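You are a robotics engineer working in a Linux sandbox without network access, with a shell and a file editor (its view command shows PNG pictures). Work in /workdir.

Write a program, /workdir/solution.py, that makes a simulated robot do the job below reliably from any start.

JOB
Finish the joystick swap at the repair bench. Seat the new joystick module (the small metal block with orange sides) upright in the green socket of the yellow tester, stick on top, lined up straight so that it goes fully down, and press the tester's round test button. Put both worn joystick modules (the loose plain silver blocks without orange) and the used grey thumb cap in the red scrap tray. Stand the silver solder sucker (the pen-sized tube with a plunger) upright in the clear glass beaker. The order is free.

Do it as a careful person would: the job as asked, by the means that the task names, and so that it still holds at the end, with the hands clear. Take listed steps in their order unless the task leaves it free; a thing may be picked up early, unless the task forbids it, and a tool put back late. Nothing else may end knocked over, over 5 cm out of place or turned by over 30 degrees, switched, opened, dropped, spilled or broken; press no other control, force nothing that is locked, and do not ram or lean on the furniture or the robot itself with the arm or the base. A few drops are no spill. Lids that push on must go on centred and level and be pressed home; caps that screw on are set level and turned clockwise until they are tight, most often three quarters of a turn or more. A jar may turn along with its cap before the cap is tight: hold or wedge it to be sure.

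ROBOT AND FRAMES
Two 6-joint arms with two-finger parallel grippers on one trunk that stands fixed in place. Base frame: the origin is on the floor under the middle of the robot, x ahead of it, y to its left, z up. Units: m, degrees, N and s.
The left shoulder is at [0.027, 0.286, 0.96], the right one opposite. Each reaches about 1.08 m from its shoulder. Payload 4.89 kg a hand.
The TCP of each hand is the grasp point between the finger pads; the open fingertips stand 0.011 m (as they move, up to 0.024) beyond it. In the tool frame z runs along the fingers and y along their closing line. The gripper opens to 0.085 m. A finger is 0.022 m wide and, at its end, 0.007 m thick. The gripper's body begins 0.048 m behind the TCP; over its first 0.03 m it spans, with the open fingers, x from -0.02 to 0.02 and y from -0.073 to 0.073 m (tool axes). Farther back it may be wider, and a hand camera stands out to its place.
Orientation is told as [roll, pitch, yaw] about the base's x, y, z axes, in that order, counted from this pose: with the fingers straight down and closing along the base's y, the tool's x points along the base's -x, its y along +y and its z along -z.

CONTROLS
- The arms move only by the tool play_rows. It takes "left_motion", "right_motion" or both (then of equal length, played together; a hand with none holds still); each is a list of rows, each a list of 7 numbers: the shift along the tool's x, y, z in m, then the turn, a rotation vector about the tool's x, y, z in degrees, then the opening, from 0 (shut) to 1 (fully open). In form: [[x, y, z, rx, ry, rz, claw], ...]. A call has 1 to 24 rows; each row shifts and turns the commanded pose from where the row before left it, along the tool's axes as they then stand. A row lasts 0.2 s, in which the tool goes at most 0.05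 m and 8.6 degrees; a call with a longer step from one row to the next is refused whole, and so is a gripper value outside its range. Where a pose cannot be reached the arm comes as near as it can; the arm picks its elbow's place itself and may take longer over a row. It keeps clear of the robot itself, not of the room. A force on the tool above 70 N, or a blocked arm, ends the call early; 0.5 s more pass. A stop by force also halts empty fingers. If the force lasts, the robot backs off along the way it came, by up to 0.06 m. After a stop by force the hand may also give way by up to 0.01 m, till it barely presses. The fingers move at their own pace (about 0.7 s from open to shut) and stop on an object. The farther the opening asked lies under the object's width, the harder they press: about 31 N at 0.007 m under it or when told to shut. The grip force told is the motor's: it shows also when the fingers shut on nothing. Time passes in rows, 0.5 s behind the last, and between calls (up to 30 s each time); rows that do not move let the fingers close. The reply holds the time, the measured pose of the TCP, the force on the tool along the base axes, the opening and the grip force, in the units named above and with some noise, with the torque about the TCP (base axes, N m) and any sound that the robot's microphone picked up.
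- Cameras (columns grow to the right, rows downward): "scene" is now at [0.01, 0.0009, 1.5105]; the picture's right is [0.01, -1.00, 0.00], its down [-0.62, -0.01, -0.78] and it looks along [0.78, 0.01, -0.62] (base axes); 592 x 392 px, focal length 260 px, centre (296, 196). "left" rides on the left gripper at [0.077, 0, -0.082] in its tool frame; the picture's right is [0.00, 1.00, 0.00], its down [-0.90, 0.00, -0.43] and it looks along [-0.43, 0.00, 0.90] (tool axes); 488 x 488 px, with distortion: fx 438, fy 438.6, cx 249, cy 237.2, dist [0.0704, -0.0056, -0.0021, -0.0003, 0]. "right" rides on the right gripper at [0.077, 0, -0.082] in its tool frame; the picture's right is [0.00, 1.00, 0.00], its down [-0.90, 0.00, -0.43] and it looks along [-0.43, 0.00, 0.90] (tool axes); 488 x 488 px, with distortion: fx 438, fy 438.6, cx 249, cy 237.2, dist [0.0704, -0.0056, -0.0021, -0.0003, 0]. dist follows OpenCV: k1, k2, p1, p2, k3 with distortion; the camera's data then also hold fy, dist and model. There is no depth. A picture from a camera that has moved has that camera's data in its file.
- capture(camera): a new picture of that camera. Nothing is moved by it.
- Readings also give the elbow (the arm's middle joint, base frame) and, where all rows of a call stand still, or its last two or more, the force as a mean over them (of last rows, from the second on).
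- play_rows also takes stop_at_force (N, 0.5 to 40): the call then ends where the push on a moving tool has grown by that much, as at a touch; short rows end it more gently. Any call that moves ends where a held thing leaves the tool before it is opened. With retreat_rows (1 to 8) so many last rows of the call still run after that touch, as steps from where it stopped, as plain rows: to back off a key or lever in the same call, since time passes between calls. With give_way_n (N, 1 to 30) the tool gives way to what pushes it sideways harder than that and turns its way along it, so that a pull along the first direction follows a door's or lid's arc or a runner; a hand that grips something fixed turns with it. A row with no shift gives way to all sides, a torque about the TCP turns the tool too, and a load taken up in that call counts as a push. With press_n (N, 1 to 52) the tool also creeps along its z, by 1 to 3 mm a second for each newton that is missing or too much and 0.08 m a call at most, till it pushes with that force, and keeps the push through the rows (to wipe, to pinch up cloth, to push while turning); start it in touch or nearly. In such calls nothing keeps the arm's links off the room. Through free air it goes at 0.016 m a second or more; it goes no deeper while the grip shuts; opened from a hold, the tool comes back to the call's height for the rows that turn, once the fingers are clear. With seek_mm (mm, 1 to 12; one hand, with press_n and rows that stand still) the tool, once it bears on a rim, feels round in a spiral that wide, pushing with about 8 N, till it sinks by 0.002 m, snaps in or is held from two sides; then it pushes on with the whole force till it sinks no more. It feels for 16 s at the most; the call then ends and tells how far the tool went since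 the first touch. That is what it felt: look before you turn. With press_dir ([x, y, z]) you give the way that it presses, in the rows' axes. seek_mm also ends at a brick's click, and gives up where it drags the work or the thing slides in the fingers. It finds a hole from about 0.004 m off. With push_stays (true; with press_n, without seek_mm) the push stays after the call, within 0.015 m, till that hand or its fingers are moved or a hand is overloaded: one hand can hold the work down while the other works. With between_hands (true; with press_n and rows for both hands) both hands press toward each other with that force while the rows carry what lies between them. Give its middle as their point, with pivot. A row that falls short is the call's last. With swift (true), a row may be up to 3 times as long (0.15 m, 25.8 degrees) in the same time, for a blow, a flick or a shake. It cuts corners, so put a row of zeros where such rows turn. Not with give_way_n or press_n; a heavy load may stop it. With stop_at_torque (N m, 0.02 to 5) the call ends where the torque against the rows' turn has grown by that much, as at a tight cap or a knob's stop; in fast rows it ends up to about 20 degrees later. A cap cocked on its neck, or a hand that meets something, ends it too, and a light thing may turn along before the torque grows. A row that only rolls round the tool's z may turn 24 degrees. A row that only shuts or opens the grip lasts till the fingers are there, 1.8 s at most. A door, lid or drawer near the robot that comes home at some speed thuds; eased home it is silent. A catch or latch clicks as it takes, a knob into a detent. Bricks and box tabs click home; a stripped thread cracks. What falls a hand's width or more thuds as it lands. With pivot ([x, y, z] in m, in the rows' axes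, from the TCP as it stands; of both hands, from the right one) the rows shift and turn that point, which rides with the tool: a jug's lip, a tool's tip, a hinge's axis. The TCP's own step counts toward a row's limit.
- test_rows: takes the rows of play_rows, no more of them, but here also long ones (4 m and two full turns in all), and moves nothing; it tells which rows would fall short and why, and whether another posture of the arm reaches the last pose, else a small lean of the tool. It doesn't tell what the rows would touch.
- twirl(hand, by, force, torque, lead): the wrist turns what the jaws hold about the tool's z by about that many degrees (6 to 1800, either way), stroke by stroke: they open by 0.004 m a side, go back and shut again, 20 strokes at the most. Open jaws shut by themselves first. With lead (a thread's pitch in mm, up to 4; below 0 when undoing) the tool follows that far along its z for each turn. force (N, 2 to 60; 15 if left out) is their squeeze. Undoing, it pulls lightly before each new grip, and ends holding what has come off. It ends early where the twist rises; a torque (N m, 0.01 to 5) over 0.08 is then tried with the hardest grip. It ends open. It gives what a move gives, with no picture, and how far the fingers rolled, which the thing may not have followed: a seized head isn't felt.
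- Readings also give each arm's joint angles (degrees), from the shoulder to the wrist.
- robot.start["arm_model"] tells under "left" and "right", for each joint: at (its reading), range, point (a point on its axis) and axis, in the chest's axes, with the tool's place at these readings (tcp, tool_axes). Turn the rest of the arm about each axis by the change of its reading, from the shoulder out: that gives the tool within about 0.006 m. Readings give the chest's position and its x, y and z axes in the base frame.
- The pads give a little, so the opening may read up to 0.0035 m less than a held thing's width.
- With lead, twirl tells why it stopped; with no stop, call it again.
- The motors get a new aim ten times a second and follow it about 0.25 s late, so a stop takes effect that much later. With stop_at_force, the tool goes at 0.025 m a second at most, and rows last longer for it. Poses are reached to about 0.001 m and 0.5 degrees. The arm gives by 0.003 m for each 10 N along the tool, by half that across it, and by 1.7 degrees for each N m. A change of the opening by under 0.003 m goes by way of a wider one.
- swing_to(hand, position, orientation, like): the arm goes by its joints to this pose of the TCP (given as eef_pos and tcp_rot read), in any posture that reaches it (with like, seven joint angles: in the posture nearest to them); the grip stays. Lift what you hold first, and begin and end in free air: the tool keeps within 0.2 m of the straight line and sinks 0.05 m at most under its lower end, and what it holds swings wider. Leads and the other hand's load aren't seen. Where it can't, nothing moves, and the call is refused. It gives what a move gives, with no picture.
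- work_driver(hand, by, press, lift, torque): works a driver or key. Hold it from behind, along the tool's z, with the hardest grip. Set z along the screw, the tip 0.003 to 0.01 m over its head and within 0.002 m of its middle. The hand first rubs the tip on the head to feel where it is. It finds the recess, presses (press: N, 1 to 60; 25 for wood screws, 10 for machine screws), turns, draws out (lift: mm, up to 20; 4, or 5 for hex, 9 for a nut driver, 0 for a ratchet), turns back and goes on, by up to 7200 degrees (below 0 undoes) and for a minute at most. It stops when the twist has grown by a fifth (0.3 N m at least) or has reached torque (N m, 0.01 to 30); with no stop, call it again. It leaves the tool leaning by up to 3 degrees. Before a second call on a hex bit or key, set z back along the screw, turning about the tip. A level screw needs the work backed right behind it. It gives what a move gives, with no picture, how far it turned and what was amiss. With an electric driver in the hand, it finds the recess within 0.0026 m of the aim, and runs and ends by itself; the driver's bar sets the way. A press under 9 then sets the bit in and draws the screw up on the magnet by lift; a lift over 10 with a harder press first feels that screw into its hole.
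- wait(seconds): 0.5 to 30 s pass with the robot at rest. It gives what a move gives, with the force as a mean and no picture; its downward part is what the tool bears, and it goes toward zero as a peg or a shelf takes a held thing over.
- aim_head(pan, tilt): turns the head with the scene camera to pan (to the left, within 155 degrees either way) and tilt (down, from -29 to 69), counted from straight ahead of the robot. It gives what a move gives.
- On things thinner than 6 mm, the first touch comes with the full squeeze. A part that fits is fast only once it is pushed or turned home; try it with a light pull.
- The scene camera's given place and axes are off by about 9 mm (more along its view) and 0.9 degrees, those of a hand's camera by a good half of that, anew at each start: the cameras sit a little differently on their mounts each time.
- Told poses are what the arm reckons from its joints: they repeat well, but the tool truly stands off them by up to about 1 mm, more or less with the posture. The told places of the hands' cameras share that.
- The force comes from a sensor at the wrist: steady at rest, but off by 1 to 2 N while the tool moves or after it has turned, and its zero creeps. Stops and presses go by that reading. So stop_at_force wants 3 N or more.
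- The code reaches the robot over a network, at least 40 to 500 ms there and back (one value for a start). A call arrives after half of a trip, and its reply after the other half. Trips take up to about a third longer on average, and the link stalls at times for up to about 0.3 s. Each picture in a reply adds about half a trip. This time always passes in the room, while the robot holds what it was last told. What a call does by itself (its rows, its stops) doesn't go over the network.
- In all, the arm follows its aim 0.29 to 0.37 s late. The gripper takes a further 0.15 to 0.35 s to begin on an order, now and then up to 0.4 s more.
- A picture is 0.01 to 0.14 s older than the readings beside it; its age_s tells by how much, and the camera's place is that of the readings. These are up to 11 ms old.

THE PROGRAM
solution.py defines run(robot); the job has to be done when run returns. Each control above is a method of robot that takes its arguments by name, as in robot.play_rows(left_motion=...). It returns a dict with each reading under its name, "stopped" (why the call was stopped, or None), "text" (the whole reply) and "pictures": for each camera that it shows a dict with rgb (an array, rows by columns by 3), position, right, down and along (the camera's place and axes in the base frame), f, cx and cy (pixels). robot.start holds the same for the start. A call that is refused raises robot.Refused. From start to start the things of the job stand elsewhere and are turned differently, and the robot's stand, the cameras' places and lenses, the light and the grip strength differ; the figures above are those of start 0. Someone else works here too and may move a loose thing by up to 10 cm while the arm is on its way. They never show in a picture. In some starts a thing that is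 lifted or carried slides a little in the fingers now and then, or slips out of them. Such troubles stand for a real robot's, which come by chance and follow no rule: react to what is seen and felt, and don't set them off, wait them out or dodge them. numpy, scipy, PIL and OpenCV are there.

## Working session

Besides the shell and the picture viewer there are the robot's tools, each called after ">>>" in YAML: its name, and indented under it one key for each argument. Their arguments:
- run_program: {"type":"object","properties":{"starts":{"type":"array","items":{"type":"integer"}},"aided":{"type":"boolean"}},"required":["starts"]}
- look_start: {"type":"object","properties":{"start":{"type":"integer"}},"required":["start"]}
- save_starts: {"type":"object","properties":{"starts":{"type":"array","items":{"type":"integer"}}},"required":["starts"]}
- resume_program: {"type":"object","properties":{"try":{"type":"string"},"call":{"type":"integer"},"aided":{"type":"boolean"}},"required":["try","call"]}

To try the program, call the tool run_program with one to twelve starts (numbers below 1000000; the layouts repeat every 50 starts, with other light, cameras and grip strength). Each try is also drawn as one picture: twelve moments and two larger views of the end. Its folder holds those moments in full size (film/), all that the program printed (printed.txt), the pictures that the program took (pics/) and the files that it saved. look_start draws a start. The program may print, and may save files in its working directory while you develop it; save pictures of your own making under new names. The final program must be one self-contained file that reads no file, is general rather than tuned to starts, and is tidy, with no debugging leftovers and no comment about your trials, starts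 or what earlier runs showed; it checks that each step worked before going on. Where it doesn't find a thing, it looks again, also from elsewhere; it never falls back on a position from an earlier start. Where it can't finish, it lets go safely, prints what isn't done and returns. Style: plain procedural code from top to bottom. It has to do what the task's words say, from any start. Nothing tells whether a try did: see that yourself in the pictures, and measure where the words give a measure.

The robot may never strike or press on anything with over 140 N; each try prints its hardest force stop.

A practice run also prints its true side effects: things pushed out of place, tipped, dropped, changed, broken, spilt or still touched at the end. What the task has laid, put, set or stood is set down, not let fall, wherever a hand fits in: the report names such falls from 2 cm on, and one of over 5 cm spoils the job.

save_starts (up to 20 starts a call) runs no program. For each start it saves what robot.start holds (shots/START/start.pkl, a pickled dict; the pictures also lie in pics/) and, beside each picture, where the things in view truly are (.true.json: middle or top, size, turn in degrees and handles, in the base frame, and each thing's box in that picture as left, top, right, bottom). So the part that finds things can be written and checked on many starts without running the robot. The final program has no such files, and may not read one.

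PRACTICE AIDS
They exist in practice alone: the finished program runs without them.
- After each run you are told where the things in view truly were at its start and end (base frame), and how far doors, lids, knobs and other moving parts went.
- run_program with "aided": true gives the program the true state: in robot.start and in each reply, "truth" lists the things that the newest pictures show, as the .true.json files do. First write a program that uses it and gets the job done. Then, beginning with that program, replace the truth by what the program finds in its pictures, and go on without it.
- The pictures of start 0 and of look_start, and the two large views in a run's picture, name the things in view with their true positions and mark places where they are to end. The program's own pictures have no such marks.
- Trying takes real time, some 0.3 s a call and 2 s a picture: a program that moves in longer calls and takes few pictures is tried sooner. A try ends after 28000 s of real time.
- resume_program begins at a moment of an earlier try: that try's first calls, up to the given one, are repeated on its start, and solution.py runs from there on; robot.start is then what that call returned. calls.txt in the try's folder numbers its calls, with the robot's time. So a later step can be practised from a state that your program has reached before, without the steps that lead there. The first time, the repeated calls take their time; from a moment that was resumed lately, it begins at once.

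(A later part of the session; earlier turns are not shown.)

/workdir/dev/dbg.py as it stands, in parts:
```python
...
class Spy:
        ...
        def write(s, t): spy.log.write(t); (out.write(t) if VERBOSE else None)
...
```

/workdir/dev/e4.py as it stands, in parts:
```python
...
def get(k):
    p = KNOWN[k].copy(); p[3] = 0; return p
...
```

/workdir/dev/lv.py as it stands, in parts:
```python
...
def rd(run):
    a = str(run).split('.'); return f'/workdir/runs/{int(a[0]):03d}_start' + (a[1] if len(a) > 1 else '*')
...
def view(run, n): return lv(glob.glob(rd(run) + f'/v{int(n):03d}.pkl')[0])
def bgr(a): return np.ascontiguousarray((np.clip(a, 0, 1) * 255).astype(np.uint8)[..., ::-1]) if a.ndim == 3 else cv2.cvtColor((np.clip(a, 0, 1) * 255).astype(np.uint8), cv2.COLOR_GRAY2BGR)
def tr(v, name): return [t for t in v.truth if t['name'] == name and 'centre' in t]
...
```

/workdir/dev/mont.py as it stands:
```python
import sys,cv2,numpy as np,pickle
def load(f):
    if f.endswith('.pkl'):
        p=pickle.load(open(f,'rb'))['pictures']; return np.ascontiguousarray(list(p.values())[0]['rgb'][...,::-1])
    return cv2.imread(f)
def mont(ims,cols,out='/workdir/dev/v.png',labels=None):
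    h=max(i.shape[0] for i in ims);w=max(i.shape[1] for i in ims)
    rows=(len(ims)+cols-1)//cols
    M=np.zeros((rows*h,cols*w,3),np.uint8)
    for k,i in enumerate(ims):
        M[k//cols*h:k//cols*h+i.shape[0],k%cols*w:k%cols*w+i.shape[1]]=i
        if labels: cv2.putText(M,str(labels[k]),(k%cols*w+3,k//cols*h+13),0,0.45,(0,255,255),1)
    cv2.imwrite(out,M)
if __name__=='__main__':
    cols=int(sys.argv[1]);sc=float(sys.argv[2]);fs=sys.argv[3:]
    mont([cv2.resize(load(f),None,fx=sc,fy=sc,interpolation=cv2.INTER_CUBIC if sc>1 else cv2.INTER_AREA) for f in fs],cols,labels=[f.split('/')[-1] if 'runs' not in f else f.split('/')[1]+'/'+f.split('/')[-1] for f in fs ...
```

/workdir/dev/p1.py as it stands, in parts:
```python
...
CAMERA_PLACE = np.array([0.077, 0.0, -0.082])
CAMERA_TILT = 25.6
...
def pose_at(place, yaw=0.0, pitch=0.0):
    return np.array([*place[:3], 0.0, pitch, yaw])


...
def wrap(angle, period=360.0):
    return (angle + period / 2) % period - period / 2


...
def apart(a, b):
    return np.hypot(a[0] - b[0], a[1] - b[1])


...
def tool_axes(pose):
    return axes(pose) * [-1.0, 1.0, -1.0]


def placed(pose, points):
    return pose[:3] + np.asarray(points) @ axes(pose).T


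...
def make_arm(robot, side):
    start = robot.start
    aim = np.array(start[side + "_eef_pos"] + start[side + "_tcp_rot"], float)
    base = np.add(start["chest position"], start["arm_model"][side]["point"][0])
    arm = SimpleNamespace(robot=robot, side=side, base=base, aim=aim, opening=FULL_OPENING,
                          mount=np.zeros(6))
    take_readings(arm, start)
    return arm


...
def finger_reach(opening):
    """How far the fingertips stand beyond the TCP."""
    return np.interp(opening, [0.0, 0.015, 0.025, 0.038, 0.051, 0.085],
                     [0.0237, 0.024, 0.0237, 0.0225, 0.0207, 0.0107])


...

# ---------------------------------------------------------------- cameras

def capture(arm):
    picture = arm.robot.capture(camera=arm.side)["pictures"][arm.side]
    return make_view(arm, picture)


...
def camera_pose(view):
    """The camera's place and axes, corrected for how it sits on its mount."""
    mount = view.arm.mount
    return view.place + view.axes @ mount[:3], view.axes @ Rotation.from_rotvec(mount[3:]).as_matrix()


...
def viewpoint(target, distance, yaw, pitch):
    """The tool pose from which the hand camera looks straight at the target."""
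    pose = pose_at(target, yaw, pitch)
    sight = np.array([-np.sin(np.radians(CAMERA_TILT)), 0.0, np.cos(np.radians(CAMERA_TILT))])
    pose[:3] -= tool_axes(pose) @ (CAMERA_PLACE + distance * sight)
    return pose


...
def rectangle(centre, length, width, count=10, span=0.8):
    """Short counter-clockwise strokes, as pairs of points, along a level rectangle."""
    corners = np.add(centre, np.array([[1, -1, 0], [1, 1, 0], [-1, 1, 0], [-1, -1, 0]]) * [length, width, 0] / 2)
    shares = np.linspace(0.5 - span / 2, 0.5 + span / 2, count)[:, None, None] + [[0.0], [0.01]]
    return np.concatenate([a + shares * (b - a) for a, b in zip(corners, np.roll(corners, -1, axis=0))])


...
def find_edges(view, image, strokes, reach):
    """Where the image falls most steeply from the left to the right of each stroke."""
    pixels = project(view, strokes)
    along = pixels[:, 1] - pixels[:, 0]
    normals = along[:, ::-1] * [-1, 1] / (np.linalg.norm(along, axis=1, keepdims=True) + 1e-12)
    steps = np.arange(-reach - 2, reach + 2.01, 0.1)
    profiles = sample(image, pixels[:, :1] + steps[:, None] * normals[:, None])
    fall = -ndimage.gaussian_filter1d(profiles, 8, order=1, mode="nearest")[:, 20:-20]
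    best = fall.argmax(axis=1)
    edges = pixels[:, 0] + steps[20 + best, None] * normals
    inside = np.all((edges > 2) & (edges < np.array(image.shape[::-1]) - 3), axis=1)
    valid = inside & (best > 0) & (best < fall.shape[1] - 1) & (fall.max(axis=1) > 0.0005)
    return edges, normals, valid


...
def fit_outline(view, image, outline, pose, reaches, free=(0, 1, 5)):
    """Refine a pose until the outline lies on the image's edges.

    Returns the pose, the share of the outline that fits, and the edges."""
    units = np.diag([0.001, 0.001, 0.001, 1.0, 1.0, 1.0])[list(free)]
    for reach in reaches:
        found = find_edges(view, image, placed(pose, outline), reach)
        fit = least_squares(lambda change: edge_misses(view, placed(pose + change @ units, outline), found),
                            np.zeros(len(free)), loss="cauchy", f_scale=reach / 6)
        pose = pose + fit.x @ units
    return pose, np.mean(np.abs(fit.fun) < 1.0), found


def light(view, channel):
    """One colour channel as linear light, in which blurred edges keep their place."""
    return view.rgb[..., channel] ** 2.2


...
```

>>> run_program:
  starts: [0,4,6,7,8,9,10,11]
  aided: true

```text
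start 0: the program ran to its end; ended at 271 s after 171 calls; force stops 0; side effects: none; picture: runs/012_start0/film.png
truly, at the start (base frame, m): new joystick module middle [0.496, 0.07, 0.861], turned 137.0 degrees; tester socket top [0.57, 0.158, 0.878], turned -90.0 degrees; drift tester test button middle [0.548, 0.098, 0.88], slid to -0.0 (shut 0.0, open 0.002); worn joystick module middle [0.912, -0.149, 0.866], turned -114.0 degrees; scrap tray top [0.5, -0.095, 0.852], turned 85.0 degrees; worn joystick module middle [0.718, -0.082, 0.857], turned -90.0 degrees; used thumb cap middle [0.64, -0.065, 0.859], turned 18.0 degrees; solder sucker middle [0.858, -0.183, 0.865], turned -82.0 degrees; water beaker middle [0.428, -0.209, 0.897], turned -10.0 degrees; scrap tray middle [0.5, -0.095, 0.867], turned 85.0 degrees; stick drift tester middle [0.57, 0.12, 0.867], turned -90.0 degrees
truly, at the end (base frame, m): new joystick module middle [0.57, 0.157, 0.889], turned -89.0 degrees; tester socket top [0.57, 0.158, 0.878], turned -90.0 degrees; worn joystick module middle [0.5, -0.098, 0.863], turned -94.0 degrees; scrap tray top [0.5, -0.095, 0.852], turned 85.0 degrees; worn joystick module middle [0.503, -0.069, 0.859], turned -5.0 degrees; used thumb cap middle [0.498, -0.122, 0.861], turned 87.0 degrees; solder sucker middle [0.423, -0.206, 0.921], turned -123.0 degrees; water beaker middle [0.428, -0.209, 0.897], turned -10.0 degrees; solder sucker plunger middle [0.379, -0.174, 1.019], slid to -0.0 (shut 0.0, open 0.036); solder sucker release button middle [0.41, -0.195, 0.975], slid to -0.0 (shut 0.0, open 0.002); scrap tray middle [0.5, -0.095, 0.867], turned 85.0 degrees; stick drift tester middle [0.57, 0.12, 0.867], turned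 -90.0 degrees
truly, parts that move: drift tester test button slides from 0 (shut) to 2 (open) mm: -0 at the start, -0 to 1.5 on the way, -0 at the end; tweezers leg turns from 0 (shut) to 4 (open) degrees: -0 at the start, -0 to -0 on the way, -0 at the end; long jaw clamp screw turns from 0 (shut) to 720 (open) degrees: 1.3 at the start, 1.3 to 1.3 on the way, 1.3 at the end; holder cradle turns from 0 (shut) to 40 (open) degrees: -0 at the start, -0 to -0 on the way, -0 at the end; solder sucker plunger slides from 0 (shut) to 36 (open) mm: -0 at the start, -0 to -0 on the way, -0 at the end; solder sucker release button slides from 0 (shut) to 2 (open) mm: -0 at the start, -0 to -0 on the way, -0 at the end; forceps arm turns from 0 (shut) to 32 (open) degrees: 0 at the start, 0 to 0 on the way, 0 at the end; short jaw clamp screw turns from 0 (shut) to 63 (open) degrees: 1.5 at the start, 1.5 to 1.5 on the way, 1.5 at the end

start 4: the program ran to its end; ended at 295 s after 171 calls; force stops 0; side effects: none; picture: runs/012_start4/film.png
truly, at the start (base frame, m): new joystick module middle [0.518, 0.013, 0.861], turned 171.0 degrees; tester socket top [0.52, 0.158, 0.878], turned -90.0 degrees; drift tester test button middle [0.498, 0.098, 0.88], slid to -0.0 (shut 0.0, open 0.002); worn joystick module middle [0.862, -0.149, 0.866], turned -114.0 degrees; scrap tray top [0.583, -0.218, 0.852], turned 20.0 degrees; worn joystick module middle [0.668, -0.082, 0.857], turned -90.0 degrees; used thumb cap middle [0.434, -0.016, 0.859], turned -18.0 degrees; solder sucker middle [0.808, -0.183, 0.865], turned -82.0 degrees; water beaker middle [0.452, -0.224, 0.897], turned 167.0 degrees; stick drift tester middle [0.52, 0.12, 0.867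], turned -90.0 degrees; tweezers middle [0.691, 0.132, 0.853], turned -90.0 degrees; tweezers leg middle [0.696, 0.13, 0.853], turned to -0.0 degrees (shut 0.0, open 4.0); scrap tray middle [0.583, -0.218, 0.867], turned 20.0 degrees; pry tool middle [0.716, 0.145, 0.852], turned -94.0 degrees; controller chassis middle [0.833, 0.0, 0.928], turned -90.0 degrees; solder sucker plunger middle [0.698, -0.199, 0.865], slid to -0.0 (shut 0.0, open 0.036)
truly, at the end (base frame, m): tester socket top [0.52, 0.158, 0.878], turned -90.0 degrees; worn joystick module middle [0.583, -0.219, 0.863], turned -160.0 degrees; scrap tray top [0.583, -0.218, 0.852], turned 20.0 degrees; worn joystick module middle [0.609, -0.21, 0.859], turned -70.0 degrees; used thumb cap middle [0.559, -0.228, 0.861], turned -28.0 degrees; solder sucker middle [0.445, -0.218, 0.921], turned -120.0 degrees; water beaker middle [0.452, -0.225, 0.897], turned 167.0 degrees; solder sucker plunger middle [0.402, -0.188, 1.02], slid to -0.0 (shut 0.0, open 0.036); solder sucker release button middle [0.433, -0.208, 0.976], slid to -0.0 (shut 0.0, open 0.002); scrap tray middle [0.583, -0.218, 0.867], turned 20.0 degrees; joystick carton middle [0.786, -0.137, 0.866], turned -92.0 degrees; ring forceps middle [0.811, -0.212, 0.857], turned -90.0 degrees; forceps arm middle [0.799, -0.231, 0.857], turned to 0.0 degrees (shut 0.0, open 32.0); stick drift tester middle [0.52, 0.12, 0.867], turned -90.0 degrees; controller front shell middle [0.789, -0.012, 0.871], turned -90.0 degrees
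truly, parts that move: drift tester test button slides from 0 (shut) to 2 (open) mm: -0 at the start, -0 to 1.5 on the way, -0 at the end; tweezers leg turns from 0 (shut) to 4 (open) degrees: -0 at the start, -0 to -0 on the way, -0 at the end; solder sucker plunger slides from 0 (shut) to 36 (open) mm: -0 at the start, -0 to -0 on the way, -0 at the end; long jaw clamp screw turns from 0 (shut) to 720 (open) degrees: 1.3 at the start, 1.3 to 1.3 on the way, 1.3 at the end; holder cradle turns from 0 (shut) to 40 (open) degrees: -0 at the start, -0 to -0 on the way, -0 at the end; solder sucker release button slides from 0 (shut) to 2 (open) mm: -0 at the start, -0 to -0 on the way, -0 at the end; forceps arm turns from 0 (shut) to 32 (open) degrees: 0 at the start, 0 to 0 on the way, 0 at the end; chip puller arm turns from 0 (shut) to 15 (open) degrees: -0 at the start, -0 to -0 on the way, -0 at the end

start 6: the program ran to its end; ended at 273 s after 172 calls; force stops 0; side effects: none; picture: runs/012_start6/film.png
truly, at the start (base frame, m): new joystick module middle [0.634, 0.082, 0.861], turned -8.0 degrees; tester socket top [0.52, 0.208, 0.878], turned -90.0 degrees; drift tester test button middle [0.498, 0.148, 0.88], slid to -0.0 (shut 0.0, open 0.002); worn joystick module middle [0.862, -0.099, 0.866], turned -114.0 degrees; scrap tray top [0.561, -0.01, 0.852], turned 146.0 degrees; worn joystick module middle [0.668, -0.032, 0.857], turned -90.0 degrees; used thumb cap middle [0.419, 0.09, 0.859], turned 88.0 degrees; solder sucker middle [0.808, -0.133, 0.865], turned -82.0 degrees; water beaker middle [0.377, -0.157, 0.897], turned -22.0 degrees; stick drift tester middle [0.52, 0.17, 0.867], turned -90.0 degrees; solder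 sucker plunger middle [0.698, -0.149, 0.865], slid to -0.0 (shut 0.0, open 0.036); scrap tray middle [0.561, -0.01, 0.867], turned 146.0 degrees; solder sucker release button middle [0.753, -0.141, 0.876], slid to -0.0 (shut 0.0, open 0.002); tweezers middle [0.691, 0.182, 0.853], turned -90.0 degrees; tweezers leg middle [0.696, 0.18, 0.853], turned to -0.0 degrees (shut 0.0, open 4.0); pry tool middle [0.716, 0.195, 0.852], turned -94.0 degrees
truly, at the end (base frame, m): new joystick module middle [0.52, 0.208, 0.889], turned -91.0 degrees; tester socket top [0.52, 0.208, 0.878], turned -90.0 degrees; scrap tray top [0.561, -0.01, 0.852], turned 146.0 degrees; worn joystick module middle [0.538, 0.005, 0.859], turned -124.0 degrees; used thumb cap middle [0.584, -0.026, 0.861], turned 8.0 degrees; solder sucker middle [0.37, -0.155, 0.92], turned -112.0 degrees; water beaker middle [0.377, -0.157, 0.897], turned -22.0 degrees; solder sucker plunger middle [0.319, -0.132, 1.017], slid to -0.0 (shut 0.0, open 0.036); solder sucker release button middle [0.354, -0.147, 0.974], slid to -0.0 (shut 0.0, open 0.002); scrap tray middle [0.561, -0.01, 0.867], turned 146.0 degrees; stick drift tester middle [0.52, 0.17, 0.867], turned -90.0 degrees
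truly, parts that move: drift tester test button slides from 0 (shut) to 2 (open) mm: -0 at the start, -0 to 1.5 on the way, -0 at the end; solder sucker plunger slides from 0 (shut) to 36 (open) mm: -0 at the start, -0 to -0 on the way, -0 at the end; solder sucker release button slides from 0 (shut) to 2 (open) mm: -0 at the start, -0 to -0 on the way, -0 at the end; tweezers leg turns from 0 (shut) to 4 (open) degrees: -0 at the start, -0 to -0 on the way, -0 at the end; long jaw clamp screw turns from 0 (shut) to 720 (open) degrees: 1.3 at the start, 1.3 to 1.3 on the way, 1.3 at the end; long holder jaw slides from 0 (shut) to 8 (open) mm: 0 at the start, 0 to 0 on the way, 0 at the end; holder cradle turns from 0 (shut) to 40 (open) degrees: -0 at the start, -0 to -0 on the way, -0 at the end; forceps arm turns from 0 (shut) to 32 (open) degrees: 0 at the start, 0 to 0 on the way, 0 at the end

start 7: the program ran to its end; ended at 286 s after 172 calls; force stops 0; side effects: none; picture: runs/012_start7/film.png
truly, at the start (base frame, m): new joystick module middle [0.502, -0.015, 0.861], turned -36.0 degrees; tester socket top [0.47, 0.208, 0.878], turned -90.0 degrees; drift tester test button middle [0.448, 0.148, 0.88], slid to -0.0 (shut 0.0, open 0.002); worn joystick module middle [0.812, -0.099, 0.866], turned -114.0 degrees; scrap tray top [0.578, -0.141, 0.852], turned 76.0 degrees; worn joystick module middle [0.618, -0.032, 0.857], turned -90.0 degrees; used thumb cap middle [0.401, 0.265, 0.859], turned -27.0 degrees; solder sucker middle [0.758, -0.133, 0.865], turned -82.0 degrees; water beaker middle [0.347, -0.061, 0.897], turned 37.0 degrees; stick drift tester middle [0.47, 0.17, 0.867], turned -90.0 degrees; tweezers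 middle [0.641, 0.182, 0.853], turned -90.0 degrees; tweezers leg middle [0.646, 0.18, 0.853], turned to -0.0 degrees (shut 0.0, open 4.0); pry tool middle [0.666, 0.195, 0.852], turned -94.0 degrees; scrap tray middle [0.578, -0.141, 0.867], turned 76.0 degrees; solder sucker plunger middle [0.648, -0.149, 0.865], slid to -0.0 (shut 0.0, open 0.036); controller chassis middle [0.783, 0.05, 0.928], turned -90.0 degrees
truly, at the end (base frame, m): new joystick module middle [0.47, 0.208, 0.889], turned -91.0 degrees; tester socket top [0.47, 0.208, 0.878], turned -90.0 degrees; drift tester test button middle [0.448, 0.148, 0.88], slid to -0.0 (shut 0.0, open 0.002); worn joystick module middle [0.577, -0.14, 0.863], turned -105.0 degrees; scrap tray top [0.578, -0.141, 0.852], turned 76.0 degrees; worn joystick module middle [0.584, -0.114, 0.859], turned -14.0 degrees; used thumb cap middle [0.395, 0.213, 0.859], turned -31.0 degrees; solder sucker middle [0.341, -0.056, 0.922], turned -98.0 degrees; water beaker middle [0.347, -0.061, 0.897], turned 37.0 degrees; solder sucker plunger middle [0.289, -0.047, 1.02], slid to -0.0 (shut 0.0, open 0.036); solder sucker release button middle [0.325, -0.053, 0.976], slid to -0.0 (shut 0.0, open 0.002); scrap tray middle [0.578, -0.141, 0.867], turned 76.0 degrees; stick drift tester middle [0.47, 0.17, 0.867], turned -90.0 degrees; board brush middle [0.595, 0.65, 0.867], turned -10.0 degrees; tweezers middle [0.641, 0.182, 0.853], turned -90.0 degrees; tweezers leg middle [0.646, 0.18, 0.853], turned to -0.0 degrees (shut 0.0, open 4.0)
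truly, parts that move: drift tester test button slides from 0 (shut) to 2 (open) mm: -0 at the start, -0 to 1.5 on the way, -0 at the end; tweezers leg turns from 0 (shut) to 4 (open) degrees: -0 at the start, -0 to -0 on the way, -0 at the end; solder sucker plunger slides from 0 (shut) to 36 (open) mm: -0 at the start, -0 to -0 on the way, -0 at the end; long jaw clamp screw turns from 0 (shut) to 720 (open) degrees: 1.3 at the start, 1.3 to 1.3 on the way, 1.3 at the end; bench lamp button slides from 0 (shut) to 2 (open) mm: -0 at the start, -0 to -0 on the way, -0 at the end; holder cradle turns from 0 (shut) to 40 (open) degrees: -0 at the start, -0 to -0 on the way, -0 at the end; long holder jaw slides from 0 (shut) to 8 (open) mm: 0 at the start, 0 to 0 on the way, 0 at the end; solder sucker release button slides from 0 (shut) to 2 (open) mm: -0 at the start, -0 to -0 on the way, -0 at the end

start 8: the program ran to its end; ended at 253 s after 171 calls; force stops 0; side effects: none; picture: runs/012_start8/film.png
truly, at the start (base frame, m): new joystick module middle [0.476, 0.005, 0.861], turned -179.0 degrees; tester socket top [0.47, 0.158, 0.878], turned -90.0 degrees; drift tester test button middle [0.448, 0.098, 0.88], slid to -0.0 (shut 0.0, open 0.002); worn joystick module middle [0.812, -0.149, 0.866], turned -114.0 degrees; scrap tray top [0.461, -0.21, 0.852], turned -87.0 degrees; worn joystick module middle [0.618, -0.082, 0.857], turned -90.0 degrees; used thumb cap middle [0.507, -0.051, 0.859], turned 120.0 degrees; solder sucker middle [0.758, -0.183, 0.865], turned -82.0 degrees; water beaker middle [0.359, -0.107, 0.897], turned -2.0 degrees; stick drift tester middle [0.47, 0.12, 0.867], turned -90.0 degrees; scrap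 tray middle [0.461, -0.21, 0.867], turned -87.0 degrees; solder sucker plunger middle [0.648, -0.199, 0.865], slid to -0.0 (shut 0.0, open 0.036); tweezers middle [0.641, 0.132, 0.853], turned -90.0 degrees; solder sucker release button middle [0.703, -0.191, 0.876], slid to -0.0 (shut 0.0, open 0.002); tweezers leg middle [0.646, 0.13, 0.853], turned to -0.0 degrees (shut 0.0, open 4.0); pry tool middle [0.666, 0.145, 0.852], turned -94.0 degrees
truly, at the end (base frame, m): new joystick module middle [0.47, 0.157, 0.889], turned -90.0 degrees; tester socket top [0.47, 0.158, 0.878], turned -90.0 degrees; drift tester test button middle [0.448, 0.098, 0.88], slid to -0.0 (shut 0.0, open 0.002); worn joystick module middle [0.461, -0.211, 0.863], turned -87.0 degrees; scrap tray top [0.461, -0.21, 0.852], turned -87.0 degrees; worn joystick module middle [0.463, -0.238, 0.859], turned 3.0 degrees; used thumb cap middle [0.46, -0.184, 0.861], turned -177.0 degrees; solder sucker middle [0.352, -0.11, 0.921], turned -116.0 degrees; water beaker middle [0.36, -0.107, 0.897], turned -2.0 degrees; solder sucker plunger middle [0.298, -0.099, 1.018], slid to -0.0 (shut 0.0, open 0.036); solder sucker release button middle [0.333, -0.109, 0.975], slid to -0.0 (shut 0.0, open 0.002); scrap tray middle [0.461, -0.21, 0.867], turned -87.0 degrees; stick drift tester middle [0.47, 0.12, 0.867], turned -90.0 degrees; board brush middle [0.595, 0.6, 0.867], turned -10.0 degrees; joystick carton middle [0.736, -0.137, 0.866], turned -92.0 degrees; tweezers middle [0.641, 0.132, 0.853], turned -90.0 degrees
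truly, parts that move: drift tester test button slides from 0 (shut) to 2 (open) mm: -0 at the start, -0 to 1.4 on the way, -0 at the end; solder sucker plunger slides from 0 (shut) to 36 (open) mm: -0 at the start, -0 to -0 on the way, -0 at the end; solder sucker release button slides from 0 (shut) to 2 (open) mm: -0 at the start, -0 to -0 on the way, -0 at the end; tweezers leg turns from 0 (shut) to 4 (open) degrees: -0 at the start, -0 to -0 on the way, -0 at the end; long jaw clamp screw turns from 0 (shut) to 720 (open) degrees: 1.3 at the start, 1.3 to 1.3 on the way, 1.3 at the end; long holder jaw slides from 0 (shut) to 8 (open) mm: 0 at the start, 0 to 0 on the way, 0 at the end; forceps arm turns from 0 (shut) to 32 (open) degrees: 0 at the start, 0 to 0 on the way, 0 at the end; temperature dial turns from 0 (shut) to 250 (open) degrees: 100 at the start, 100 to 100 on the way, 100 at the end

start 9: the program ran to its end; ended at 270 s after 171 calls; force stops 0; side effects: none; picture: runs/012_start9/film.png
truly, at the start (base frame, m): new joystick module middle [0.398, -0.046, 0.861], turned -170.0 degrees; tester socket top [0.52, 0.108, 0.878], turned -90.0 degrees; drift tester test button middle [0.498, 0.048, 0.88], slid to -0.0 (shut 0.0, open 0.002); worn joystick module middle [0.862, -0.199, 0.866], turned -114.0 degrees; scrap tray top [0.55, -0.137, 0.852], turned 3.0 degrees; worn joystick module middle [0.668, -0.132, 0.857], turned -90.0 degrees; used thumb cap middle [0.498, 0.171, 0.859], turned -128.0 degrees; solder sucker middle [0.808, -0.233, 0.865], turned -82.0 degrees; water beaker middle [0.369, 0.057, 0.897], turned -93.0 degrees; scrap tray middle [0.55, -0.137, 0.867], turned 3.0 degrees; stick drift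 tester middle [0.52, 0.07, 0.867], turned -90.0 degrees; solder sucker plunger middle [0.698, -0.249, 0.865], slid to -0.0 (shut 0.0, open 0.036); solder sucker release button middle [0.753, -0.241, 0.876], slid to -0.0 (shut 0.0, open 0.002); tweezers middle [0.691, 0.082, 0.853], turned -90.0 degrees; tweezers leg middle [0.696, 0.08, 0.853], turned to -0.0 degrees (shut 0.0, open 4.0); joystick carton middle [0.786, -0.187, 0.866], turned -92.0 degrees
truly, at the end (base frame, m): new joystick module middle [0.52, 0.108, 0.889], turned -90.0 degrees; tester socket top [0.52, 0.108, 0.878], turned -90.0 degrees; drift tester test button middle [0.498, 0.048, 0.88], slid to -0.0 (shut 0.0, open 0.002); worn joystick module middle [0.55, -0.137, 0.863], turned -177.0 degrees; scrap tray top [0.55, -0.137, 0.852], turned 3.0 degrees; worn joystick module middle [0.577, -0.136, 0.859], turned -87.0 degrees; used thumb cap middle [0.523, -0.138, 0.861], turned 160.0 degrees; solder sucker middle [0.362, 0.055, 0.921], turned -84.0 degrees; water beaker middle [0.37, 0.057, 0.897], turned -93.0 degrees; solder sucker plunger middle [0.308, 0.059, 1.019], slid to -0.0 (shut 0.0, open 0.036); solder sucker release button middle [0.345, 0.059, 0.975], slid to -0.0 (shut 0.0, open 0.002); stick drift tester middle [0.52, 0.07, 0.867], turned -90.0 degrees; scrap tray middle [0.55, -0.137, 0.867], turned 3.0 degrees; tweezers middle [0.691, 0.082, 0.853], turned -90.0 degrees; tweezers leg middle [0.696, 0.08, 0.853], turned to -0.0 degrees (shut 0.0, open 4.0); pry tool middle [0.716, 0.095, 0.852], turned -94.0 degrees
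truly, parts that move: drift tester test button slides from 0 (shut) to 2 (open) mm: -0 at the start, -0 to 1.5 on the way, -0 at the end; solder sucker plunger slides from 0 (shut) to 36 (open) mm: -0 at the start, -0 to -0 on the way, -0 at the end; solder sucker release button slides from 0 (shut) to 2 (open) mm: -0 at the start, -0 to -0 on the way, -0 at the end; tweezers leg turns from 0 (shut) to 4 (open) degrees: -0 at the start, -0 to -0 on the way, -0 at the end; forceps arm turns from 0 (shut) to 32 (open) degrees: 0 at the start, 0 to 0 on the way, 0 at the end; holder cradle turns from 0 (shut) to 40 (open) degrees: -0 at the start, -0 to -0 on the way, -0 at the end; long jaw clamp screw turns from 0 (shut) to 720 (open) degrees: 1.3 at the start, 1.3 to 1.3 on the way, 1.3 at the end; tilt lock knob turns from 0 (shut) to 180 (open) degrees: 0 at the start, 0 to 0 on the way, 0 at the end

start 10: the program ran to its end; ended at 271 s after 175 calls; force stops 0; side effects: none; picture: runs/012_start10/film.png
truly, at the start (base frame, m): new joystick module middle [0.451, 0.149, 0.861], turned -167.0 degrees; tester socket top [0.52, 0.208, 0.878], turned -90.0 degrees; drift tester test button middle [0.498, 0.148, 0.88], slid to -0.0 (shut 0.0, open 0.002); worn joystick module middle [0.862, -0.099, 0.866], turned -114.0 degrees; scrap tray top [0.567, -0.107, 0.852], turned -101.0 degrees; worn joystick module middle [0.668, -0.032, 0.857], turned -90.0 degrees; used thumb cap middle [0.403, 0.281, 0.859], turned -110.0 degrees; solder sucker middle [0.808, -0.133, 0.865], turned -82.0 degrees; water beaker middle [0.414, -0.136, 0.897], turned 67.0 degrees; scrap tray middle [0.567, -0.107, 0.867], turned -101.0 degrees; solder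 sucker plunger middle [0.698, -0.149, 0.865], slid to -0.0 (shut 0.0, open 0.036); solder sucker release button middle [0.753, -0.141, 0.876], slid to -0.0 (shut 0.0, open 0.002); stick drift tester middle [0.52, 0.17, 0.867], turned -90.0 degrees; ring forceps middle [0.811, -0.162, 0.857], turned -90.0 degrees; forceps arm middle [0.799, -0.181, 0.857], turned to 0.0 degrees (shut 0.0, open 32.0); joystick carton middle [0.786, -0.087, 0.866], turned -92.0 degrees
truly, at the end (base frame, m): tester socket top [0.52, 0.208, 0.878], turned -90.0 degrees; worn joystick module middle [0.567, -0.106, 0.863], turned -101.0 degrees; scrap tray top [0.567, -0.107, 0.852], turned -101.0 degrees; worn joystick module middle [0.562, -0.134, 0.859], turned -11.0 degrees; used thumb cap middle [0.572, -0.081, 0.861], turned -91.0 degrees; solder sucker middle [0.408, -0.132, 0.921], turned -108.0 degrees; water beaker middle [0.414, -0.136, 0.897], turned 67.0 degrees; solder sucker plunger middle [0.358, -0.112, 1.019], slid to -0.0 (shut 0.0, open 0.036); solder sucker release button middle [0.393, -0.125, 0.975], slid to -0.0 (shut 0.0, open 0.002); scrap tray middle [0.567, -0.107, 0.867], turned -101.0 degrees; stick drift tester middle [0.52, 0.17, 0.867], turned -90.0 degrees; joystick carton middle [0.786, -0.087, 0.866], turned -92.0 degrees; ring forceps middle [0.811, -0.162, 0.857], turned -90.0 degrees; forceps arm middle [0.799, -0.181, 0.857], turned to 0.0 degrees (shut 0.0, open 32.0)
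truly, parts that move: drift tester test button slides from 0 (shut) to 2 (open) mm: -0 at the start, -0 to 1.5 on the way, -0 at the end; solder sucker plunger slides from 0 (shut) to 36 (open) mm: -0 at the start, -0 to -0 on the way, -0 at the end; solder sucker release button slides from 0 (shut) to 2 (open) mm: -0 at the start, -0 to -0 on the way, -0 at the end; forceps arm turns from 0 (shut) to 32 (open) degrees: 0 at the start, 0 to 0 on the way, 0 at the end; tweezers leg turns from 0 (shut) to 4 (open) degrees: -0 at the start, -0 to -0 on the way, -0 at the end; long jaw clamp screw turns from 0 (shut) to 720 (open) degrees: 1.3 at the start, 1.3 to 1.3 on the way, 1.3 at the end; long holder jaw slides from 0 (shut) to 8 (open) mm: 0 at the start, 0 to 0 on the way, 0 at the end; holder cradle turns from 0 (shut) to 40 (open) degrees: -0 at the start, -0 to -0 on the way, -0 at the end

start 11: the program ran to its end; ended at 253 s after 171 calls; force stops 0; side effects: none; picture: runs/012_start11/film.png
truly, at the start (base frame, m): new joystick module middle [0.61, 0.195, 0.861], turned -159.0 degrees; tester socket top [0.52, 0.208, 0.878], turned -90.0 degrees; drift tester test button middle [0.498, 0.148, 0.88], slid to -0.0 (shut 0.0, open 0.002); worn joystick module middle [0.862, -0.099, 0.866], turned -114.0 degrees; scrap tray top [0.632, -0.148, 0.852], turned -76.0 degrees; worn joystick module middle [0.668, -0.032, 0.857], turned -90.0 degrees; used thumb cap middle [0.387, 0.252, 0.859], turned -138.0 degrees; solder sucker middle [0.808, -0.133, 0.865], turned -82.0 degrees; water beaker middle [0.374, -0.045, 0.897], turned -180.0 degrees; stick drift tester middle [0.52, 0.17, 0.867], turned -90.0 degrees; scrap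 tray middle [0.632, -0.148, 0.867], turned -76.0 degrees; tweezers middle [0.691, 0.182, 0.853], turned -90.0 degrees; solder sucker plunger middle [0.698, -0.149, 0.865], slid to -0.0 (shut 0.0, open 0.036); tweezers leg middle [0.696, 0.18, 0.853], turned to -0.0 degrees (shut 0.0, open 4.0); pry tool middle [0.716, 0.195, 0.852], turned -94.0 degrees; solder sucker release button middle [0.753, -0.141, 0.876], slid to -0.0 (shut 0.0, open 0.002)
truly, at the end (base frame, m): new joystick module middle [0.52, 0.208, 0.889], turned -91.0 degrees; tester socket top [0.52, 0.208, 0.878], turned -90.0 degrees; drift tester test button middle [0.498, 0.148, 0.88], slid to -0.0 (shut 0.0, open 0.002); worn joystick module middle [0.632, -0.147, 0.863], turned 104.0 degrees; scrap tray top [0.632, -0.148, 0.852], turned -76.0 degrees; used thumb cap middle [0.626, -0.121, 0.861], turned -94.0 degrees; solder sucker middle [0.364, -0.047, 0.922], turned -107.0 degrees; water beaker middle [0.374, -0.045, 0.897], turned -180.0 degrees; solder sucker plunger middle [0.312, -0.039, 1.02], slid to -0.0 (shut 0.0, open 0.036); solder sucker release button middle [0.348, -0.046, 0.976], slid to -0.0 (shut 0.0, open 0.002); stick drift tester middle [0.52, 0.17, 0.867], turned -90.0 degrees; scrap tray middle [0.632, -0.148, 0.867], turned -76.0 degrees; tweezers middle [0.691, 0.182, 0.853], turned -90.0 degrees
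truly, parts that move: drift tester test button slides from 0 (shut) to 2 (open) mm: -0 at the start, -0 to 1.5 on the way, -0 at the end; solder sucker plunger slides from 0 (shut) to 36 (open) mm: -0 at the start, -0 to -0 on the way, -0 at the end; tweezers leg turns from 0 (shut) to 4 (open) degrees: -0 at the start, -0 to -0 on the way, -0 at the end; solder sucker release button slides from 0 (shut) to 2 (open) mm: -0 at the start, -0 to -0 on the way, -0 at the end; long jaw clamp screw turns from 0 (shut) to 720 (open) degrees: 1.3 at the start, 1.3 to 1.3 on the way, 1.3 at the end; long holder jaw slides from 0 (shut) to 8 (open) mm: 0 at the start, 0 to 0 on the way, 0 at the end; forceps arm turns from 0 (shut) to 32 (open) degrees: 0 at the start, 0 to 0 on the way, 0 at the end; holder cradle turns from 0 (shut) to 40 (open) degrees: -0 at the start, -0 to -0 on the way, -0 at the end
```

```bash
cd /workdir; grep -E "TROUBLE|CHANGED|INSERT|left the tool|thud" runs/012_start*/log.txt | grep -vE "CHANGED (solder|new|worn|used).* 0\.(9|88|861|859 .*\[.* 0.9)" | sed 's/runs.012_//;s/.log.txt//' | cut -c1-200 | grep -v "CHANGED solder"; grep -E "cap" runs/012_start7/log.txt | cut -c1-200
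```

```text
start0:INSERT left [ 0.0976  0.2082 10.4   ] z -0.39586348384468284
start10:INSERT left [0.2377 0.0568 4.4   ] z 6.598129083455473
start10:INSERT left [-0.1868 -0.0813 10.8   ] z -0.20187091654455536
start11:INSERT left [-0.3996 -0.069  10.3   ] z -0.3933572903273008
start4:INSERT left [0.0047 0.0174 9.8   ] z 0.10000000000010001
start6:INSERT left [-0.4917 -0.4437 11.1   ] z -0.29463484302294507
start7:INSERT left [ 0.0604 -0.1327 10.2   ] z -0.20454358839505637
start7:CHANGED used thumb cap [  0.401   0.265   0.859   0.      0.    -27.   ] [  0.395   0.213   0.859   0.      0.    -31.   ]
start8:INSERT left [-0.0419 -0.0821 10.3   ] z -0.29999999999996696
start9:INSERT left [-0.3217  0.1231 10.1   ] z -0.39943183486679246
3 capture left ['snap', 'survey']
5 capture left ['snap', 'survey']
7 capture left ['snap', 'survey']
10 capture right ['snap', 'survey']
12 capture right ['snap', 'survey']
14 capture right ['snap', 'survey']
16 capture right ['snap', 'survey']
18 capture right ['snap', 'survey']
20 capture right ['calibrate']
22 capture right ['calibrate']
24 capture right ['calibrate']
26 capture right ['calibrate']
28 capture right ['calibrate']
32 capture left ['calibrate']
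34 capture left ['calibrate']
36 capture left ['calibrate']
38 capture left ['calibrate']
40 capture left ['calibrate']
43 capture right ['snap', 'closeups']
45 capture right ['snap', 'closeups']
47 capture right ['snap', 'closeups']
49 capture right ['snap', 'closeups']
51 capture right ['snap', 'closeups']
53 capture right ['snap', 'closeups']
55 capture right ['snap', 'closeups']
57 capture right ['snap', 'closeups']
59 capture right ['snap', 'closeups']
61 capture right ['snap', 'closeups']
63 capture right ['snap', 'closeups']
65 capture right ['snap', 'closeups']
67 capture right ['snap', 'closeups']
69 capture right ['snap', 'closeups']
71 capture right ['snap', 'closeups']
73 capture right ['snap', 'closeups']
75 capture right ['snap', 'closeups']
77 capture right ['snap', 'closeups']
79 capture right ['snap', 'closeups']
82 capture left ['snap', 'closeups']
84 capture left ['snap', 'closeups']
86 capture left ['snap', 'closeups']
88 capture left ['snap', 'closeups']
closeup used thumb cap [-0.0352  0.0029  0.      0.2    -0.1     0.0672]
91 capture right ['snap', 'seat']
96 capture right ['snap', 'seat']
101 capture right ['snap', 'seat']
107 capture right ['snap', 'seat']
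109 capture right ['snap', 'scrap']
used thumb cap width 0.0
114 capture right ['snap', 'scrap']
CHANGED used thumb cap [  0.401   0.265   0.859   0.      0.    -27.   ] [  0.395   0.213   0.859   0.      0.    -31.   ]
116 capture right ['snap', 'scrap']
121 capture right ['snap', 'scrap']
123 capture right ['snap', 'scrap']
128 capture right ['snap', 'scrap']
130 capture right ['snap', 'scrap']
135 capture right ['snap', 'scrap']
137 capture right ['snap', 'scrap']
142 capture right ['snap', 'scrap']
145 capture right ['snap', 'scrap']
150 capture right ['snap', 'scrap']
152 capture right ['snap', 'sucker']
157 capture right ['snap', 'sucker']
159 capture right ['snap', 'sucker']
161 capture left ['snap', 'sucker']
164 capture left ['snap', 'sucker']
168 capture right ['snap', 'sucker']
169 capture left ['snap', 'sucker']
172 capture right ['snap', 'sucker']
```

```bash
cd /workdir/dev && grep -E "^(10[6-9]|11[0-5]) " ../runs/012_start7/log.txt | cut -c1-130; python3 - <<'E'
from lv import *
for n in (88,91,96,101,107,109,114):
    v=view('12.7',n); print(n,[t['centre'] for t in tr(v,'used thumb cap')])
E
python3 lv.py 12.7 6 0.53 3 5 7 10 12 14 16 18 43 45 53 61 65 73 82 109 114 172
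```

```text
106 play_rows 170.0 right 5 {} [0.4913, 0.1704, 1.0133] [-0.1, 19.9, 0.0] F [0.5, 0.8, -0.6] [-0.11, 0.1, -0.01] w 0.0852 0.0 q [3
107 capture right ['snap', 'seat']
108 play_rows 175.2 right 15 {} [0.4013, 0.2657, 0.9327] [-0.1, -0.1, 90.1] F [-1.5, 1.4, 1.1] [-0.27, -0.41, 0.04] w 0.0336 0.0 q
109 capture right ['snap', 'scrap']
110 play_rows 176.8 right 1 {} [0.4015, 0.2654, 0.903] [0.0, 0.0, 90.0] F [-1.6, 1.5, 0.1] [-0.27, -0.4, 0.03] w 0.0336 0.0 q [53.
111 play_rows 179.9 right 11 {'stop_at_force': 4.0} [0.4014, 0.2655, 0.8822] [0.0, 0.1, 90.0] F [-0.3, -0.3, -0.3] [0.05, -0.05, 0
112 play_rows 181.8 right 2 {} [0.4014, 0.2655, 0.8823] [0.0, 0.1, 90.0] F [-0.1, -0.1, -0.4] [0.02, -0.03, 0.01] w 0.0 17.5 q [53
113 play_rows 183.5 right 4 {} [0.4013, 0.2655, 0.9524] [0.0, 0.1, 90.0] F [0.1, 1.0, -0.1] [-0.14, 0.0, 0.0] w 0.0 17.1 q [53.5, 
114 capture right ['snap', 'scrap']
115 play_rows 188.1 right 16 {} [0.5711, -0.167, 0.9453] [0.1, 0.3, 76.1] F [-0.1, 0.3, -0.1] [-0.03, 0.0, 0.01] w 0.0 17.3 q [12.
88 [[0.401, 0.265, 0.859]]
91 [[0.401, 0.265, 0.859]]
96 [[0.401, 0.265, 0.859]]
101 [[0.401, 0.265, 0.859]]
107 [[0.401, 0.265, 0.859]]
109 [[0.401, 0.265, 0.859]]
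114 [[0.395, 0.213, 0.859]]
```

View /workdir/dev/v.png

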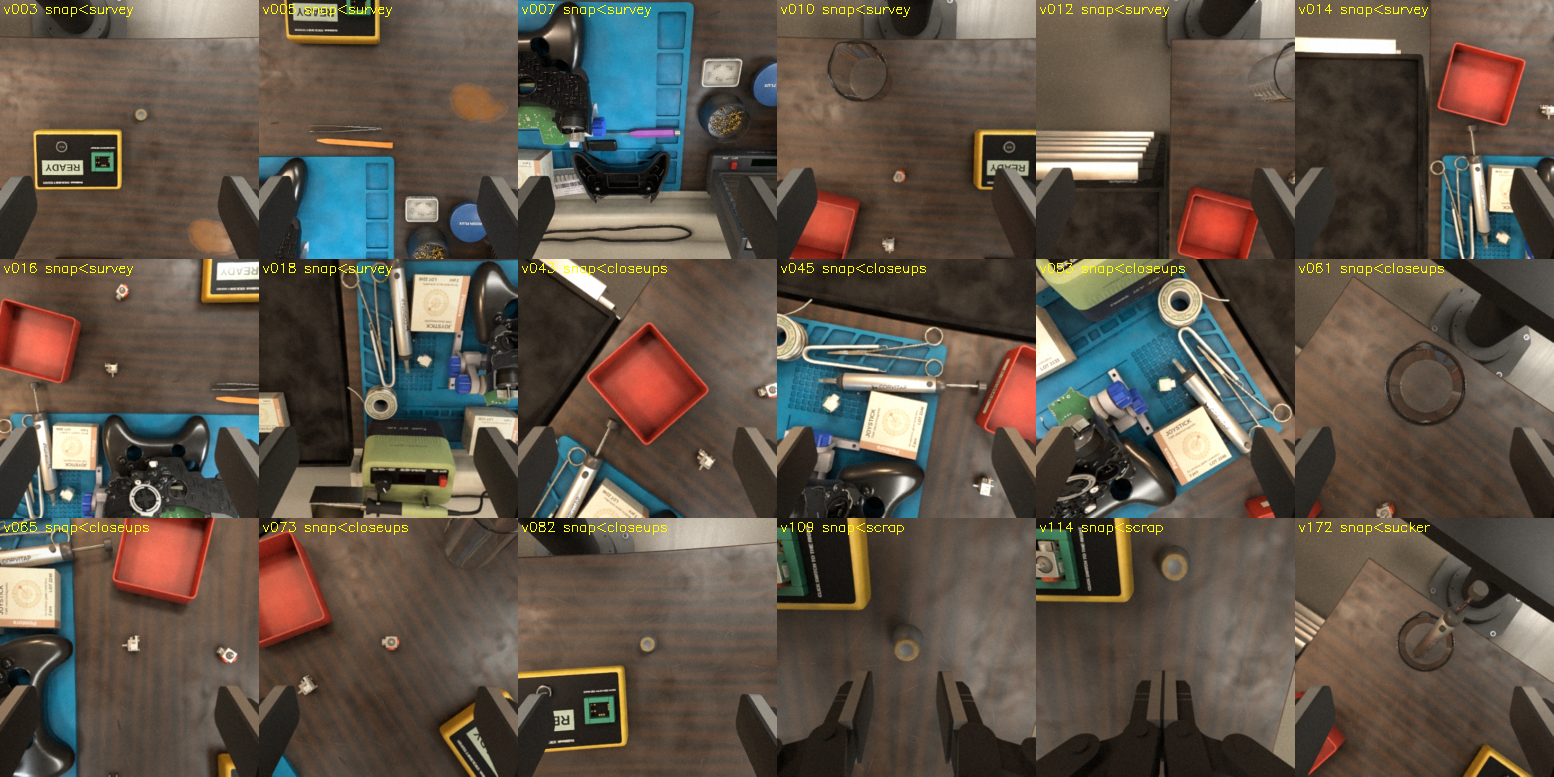

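```bash
cd /workdir/dev && python3 - <<'E'
s=open('p1.py').read()
i=s.index('# ---------------------------------------------------------------- cameras')
open('a_motion.py','w').write(s[:i])
E
cat > b_camera.py <<'E'
# ---------------------------------------------------------------- cameras

def capture(arm):
    return make_view(arm, arm.robot.capture(camera=arm.side)["pictures"][arm.side])


def make_view(arm, picture):
    """A picture freed of distortion; a fourth channel is 1 where it shows the room."""
    lens = np.array([[picture["f"], 0, picture["cx"]],
                     [0, picture.get("fy", picture["f"]), picture["cy"]], [0, 0, 1]], float)
    rgb = np.asarray(picture["rgb"], np.float32) / 255
    image = cv2.undistort(cv2.cvtColor(rgb, cv2.COLOR_RGB2RGBA), lens,
                          np.array(picture.get("dist", [0.0] * 5), float))
    view = SimpleNamespace(arm=arm, image=image, lens=lens, place=np.array(picture["position"]),
                           axes=np.column_stack([picture["right"], picture["down"], picture["along"]]))
    room = (image[..., 3] > 0.99).astype(np.uint8)
    half, tip = arm.width / 2, finger_reach(arm.width)
    finger = np.array([[x, half + y, tip - z] for x in (-0.013, 0.013)
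                       for y, z in [(-0.002, -0.002), (0.01, -0.002), (-0.002, 0.07), (0.05, 0.07)]])
    for side in (-1, 1):
        corners = project(view, arm.pose[:3] + finger * [1, side, 1] @ tool_axes(arm.pose).T)
        cv2.fillConvexPoly(room, cv2.convexHull(corners.astype(np.int32)), 0)
    image[..., 3] = room
    return view


def camera_pose(view):
    """The camera's place and axes, corrected for how it sits on its mount."""
    mount = view.arm.mount
    return view.place + view.axes @ mount[:3], view.axes @ Rotation.from_rotvec(mount[3:]).as_matrix()


def project(view, points):
    place, frame = camera_pose(view)
    local = (points - place) @ frame @ view.lens.T
    return local[..., :2] / np.maximum(local[..., 2:], 0.005)


def top_view(view, pose, half, cell=0.001):
    """The picture laid on the level plane through the pose, with its x along the rows."""
    place, frame = camera_pose(view)
    count = round(half / cell)
    corner = placed(pose, [-count * cell, -count * cell, 0])
    plane = np.column_stack([axes(pose)[:, :2] * cell, corner - place])
    return cv2.warpPerspective(view.image, view.lens @ frame.T @ plane, (2 * count + 1,) * 2,
                               flags=cv2.INTER_LINEAR | cv2.WARP_INVERSE_MAP)


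def on_plane(pose, top, pixel, cell=0.001):
    """The place that a pixel of a top view stands for."""
    return placed(pose, np.append((np.asarray(pixel) - len(top) // 2) * cell, 0))


def viewpoint(target, distance, yaw, pitch):
    """The tool pose from which the hand camera looks straight at the target."""
    pose = pose_at(target, yaw, pitch)
    sight = np.array([-np.sin(np.radians(CAMERA_TILT)), 0.0, np.cos(np.radians(CAMERA_TILT))])
    pose[:3] -= tool_axes(pose) @ (CAMERA_PLACE + distance * sight)
    return pose


def rectangle(centre, length, width, count=10, span=0.8):
    """Short counter-clockwise strokes, as pairs of points, along a level rectangle."""
    corners = np.add(centre, np.array([[1, -1, 0], [1, 1, 0], [-1, 1, 0], [-1, -1, 0]]) * [length, width, 0] / 2)
    shares = np.linspace(0.5 - span / 2, 0.5 + span / 2, count)[:, None, None] + [[0.0], [0.01]]
    return np.concatenate([a + shares * (b - a) for a, b in zip(corners, np.roll(corners, -1, axis=0))])


def circle(centre, radius, count=24):
    angles = np.linspace(0, 2 * np.pi, count, endpoint=False)[:, None] + [0.0, 0.01]
    return np.add(centre, radius * np.stack([np.cos(angles), np.sin(angles), 0 * angles], axis=-1))


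def find_edges(view, image, strokes, reach):
    """Where the image falls most steeply from the left to the right of each stroke."""
    pixels = project(view, strokes)
    along = pixels[:, 1] - pixels[:, 0]
    normals = along[:, ::-1] * [-1, 1] / (np.linalg.norm(along, axis=1, keepdims=True) + 1e-12)
    steps = np.arange(-reach - 2, reach + 2.01, 0.1)
    profiles = cv2.remap(image, (pixels[:, :1] + steps[:, None] * normals[:, None]).astype(np.float32),
                         None, cv2.INTER_LINEAR)
    fall = -ndimage.gaussian_filter1d(profiles, 8, order=1, mode="nearest")[:, 20:-20]
    best = fall.argmax(axis=1)
    edges = pixels[:, 0] + steps[20 + best, None] * normals
    inside = ndimage.map_coordinates(view.image[..., 3], edges.T[::-1], order=1) > 0.99
    valid = inside & (best > 0) & (best < fall.shape[1] - 1) & (fall.max(axis=1) > 0.0005)
    return edges, normals, valid


def edge_misses(view, strokes, found):
    edges, normals, valid = found
    return np.where(valid, np.sum((project(view, strokes[:, 0]) - edges) * normals, axis=1), 9.0)


def fit_outline(view, image, outline, pose, reaches, free=(0, 1, 5)):
    """Refine a pose until the outline lies on the image's edges.

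    Returns the pose, the share of the outline that fits, and the edges."""
    units = np.diag([0.001, 0.001, 0.001, 1.0, 1.0, 1.0])[list(free)]
    for reach in reaches:
        found = find_edges(view, image, placed(pose, outline), reach)
        fit = least_squares(lambda change: edge_misses(view, placed(pose + change @ units, outline), found),
                            np.zeros(len(free)), loss="cauchy", f_scale=reach / 6)
        pose = pose + fit.x @ units
    return pose, np.mean(np.abs(fit.fun) < 1.0), found


def light(view, channel):
    """One colour channel as linear light, in which blurred edges keep their place."""
    return view.image[..., channel] ** 2.2


TESTER_OUTLINE = np.concatenate([rectangle([0, 0, 0], 0.12, 0.08)[:, ::-1],
                                 rectangle([0.022, 0.01, 0.0004], 0.06, 0.022)])
PLATE_OUTLINE = np.concatenate([rectangle([0, 0, 0], 0.013, 0.013, span=0.75),
                                circle([0, 0, 0], 0.0046)[:, ::-1]])


E
cat > off.py <<'E'
import glob, pickle, os, sys, time
import numpy as np, cv2
from mont import mont
from lv import bgr, rd
np.set_printoptions(precision=4, suppress=True, linewidth=200)
for f in ['a_motion.py', 'b_camera.py', 'c_spot.py']:
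    if os.path.exists('/workdir/dev/' + f): exec(open('/workdir/dev/' + f).read())
_M = {}
def mounts(run):
    if run not in _M:
        m = {}
        for f in sorted(glob.glob(rd(run) + '/v*.pkl'))[::-1]:
            d = pickle.load(open(f, 'rb')); m.setdefault(d['arm']['side'], d['arm']['mount'])
            if len(m) == 2: break
        _M[run] = m
    return _M[run]
def load(run, pick=lambda d: True, ns=None):
    for f in sorted(glob.glob(rd(run) + '/v*.pkl')):
        n = int(os.path.basename(f)[1:-4])
        if ns is not None and n not in ns: continue
        d = pickle.load(open(f, 'rb')); d['label'] = d.get('label') or ''
        if not pick(d): continue
        arm = SimpleNamespace(side=d['arm']['side'], mount=mounts(run)[d['arm']['side']], width=d['width'], pose=d['tool'], base=np.array([0.06, 0.42 if d['arm']['side'] == 'left' else -0.42, 0.96]))
        pic = d.get('picture') or dict(rgb=d['rgb'], f=d['focal'][0], fy=d['focal'][1], cx=d['centre'][0], cy=d['centre'][1], dist=d['dist'], position=d['place'], right=d['axes'][:, 0], down=d['axes'][:, 1], along=d['axes'][:, 2])
        v = make_view(arm, pic); v.truth = d['truth']; v.stack = d['stack']; v.label = d['label']; v.tag = f'{run}/{n}'; v.n = n
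        yield v
def one(run, n): return next(load(run, ns=[n]))
NAMES = dict(tester='stick drift tester', tray='scrap tray', beaker='water beaker', cap='used thumb cap', module='new joystick module', worn='worn joystick module', sucker='solder sucker')
def truth(v, k):
    out = []
    for t in v.truth or []:
        if t['name'] == NAMES[k] and 'centre' in t:
            p = pose_at(t['centre'], t['yaw'])
            if k == 'beaker': p[:3] = placed(p, [0.002, 0, 0])
            if k == 'module': p[:3] = placed(p, [-0.0012, -0.0012, 0.003])
            if k == 'sucker': p[5] = wrap(p[5] + 90)
            out.append(p)
    return out
R12 = ['12.%d' % s for s in (0, 4, 6, 7, 8, 9, 10, 11)]
E
python3 - <<'E'
from off import *
ims=[]
for k,lab in [('cap','cap'),('module','new'),('worn','0.019'),('worn','0.021')]:
    for r in R12:
        v=next(load(r,lambda d:lab in d['label'])); p=min(truth(v,k),key=lambda p:apart(p,v.place)); p[2]+=0.005
        ims.append(bgr(top_view(v,p,0.024,0.00025)[...,:3]))
for r in R12:
    v=next(load(r,lambda d:'beaker' in d['label'])); p=truth(v,'beaker')[0]; p[2]=0.944
    ims.append(bgr(top_view(v,p,0.048,0.0005)[...,:3]))
for r in R12:
    v=next(load(r,lambda d:'sucker' in d['label'])); p=truth(v,'sucker')[0]; p[:3]=placed(p,[-0.025,0,0])
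    ims.append(bgr(top_view(v,p,0.1056,0.0011)[...,:3]))
mont(ims,8)
E
```

```text
(no output)
```

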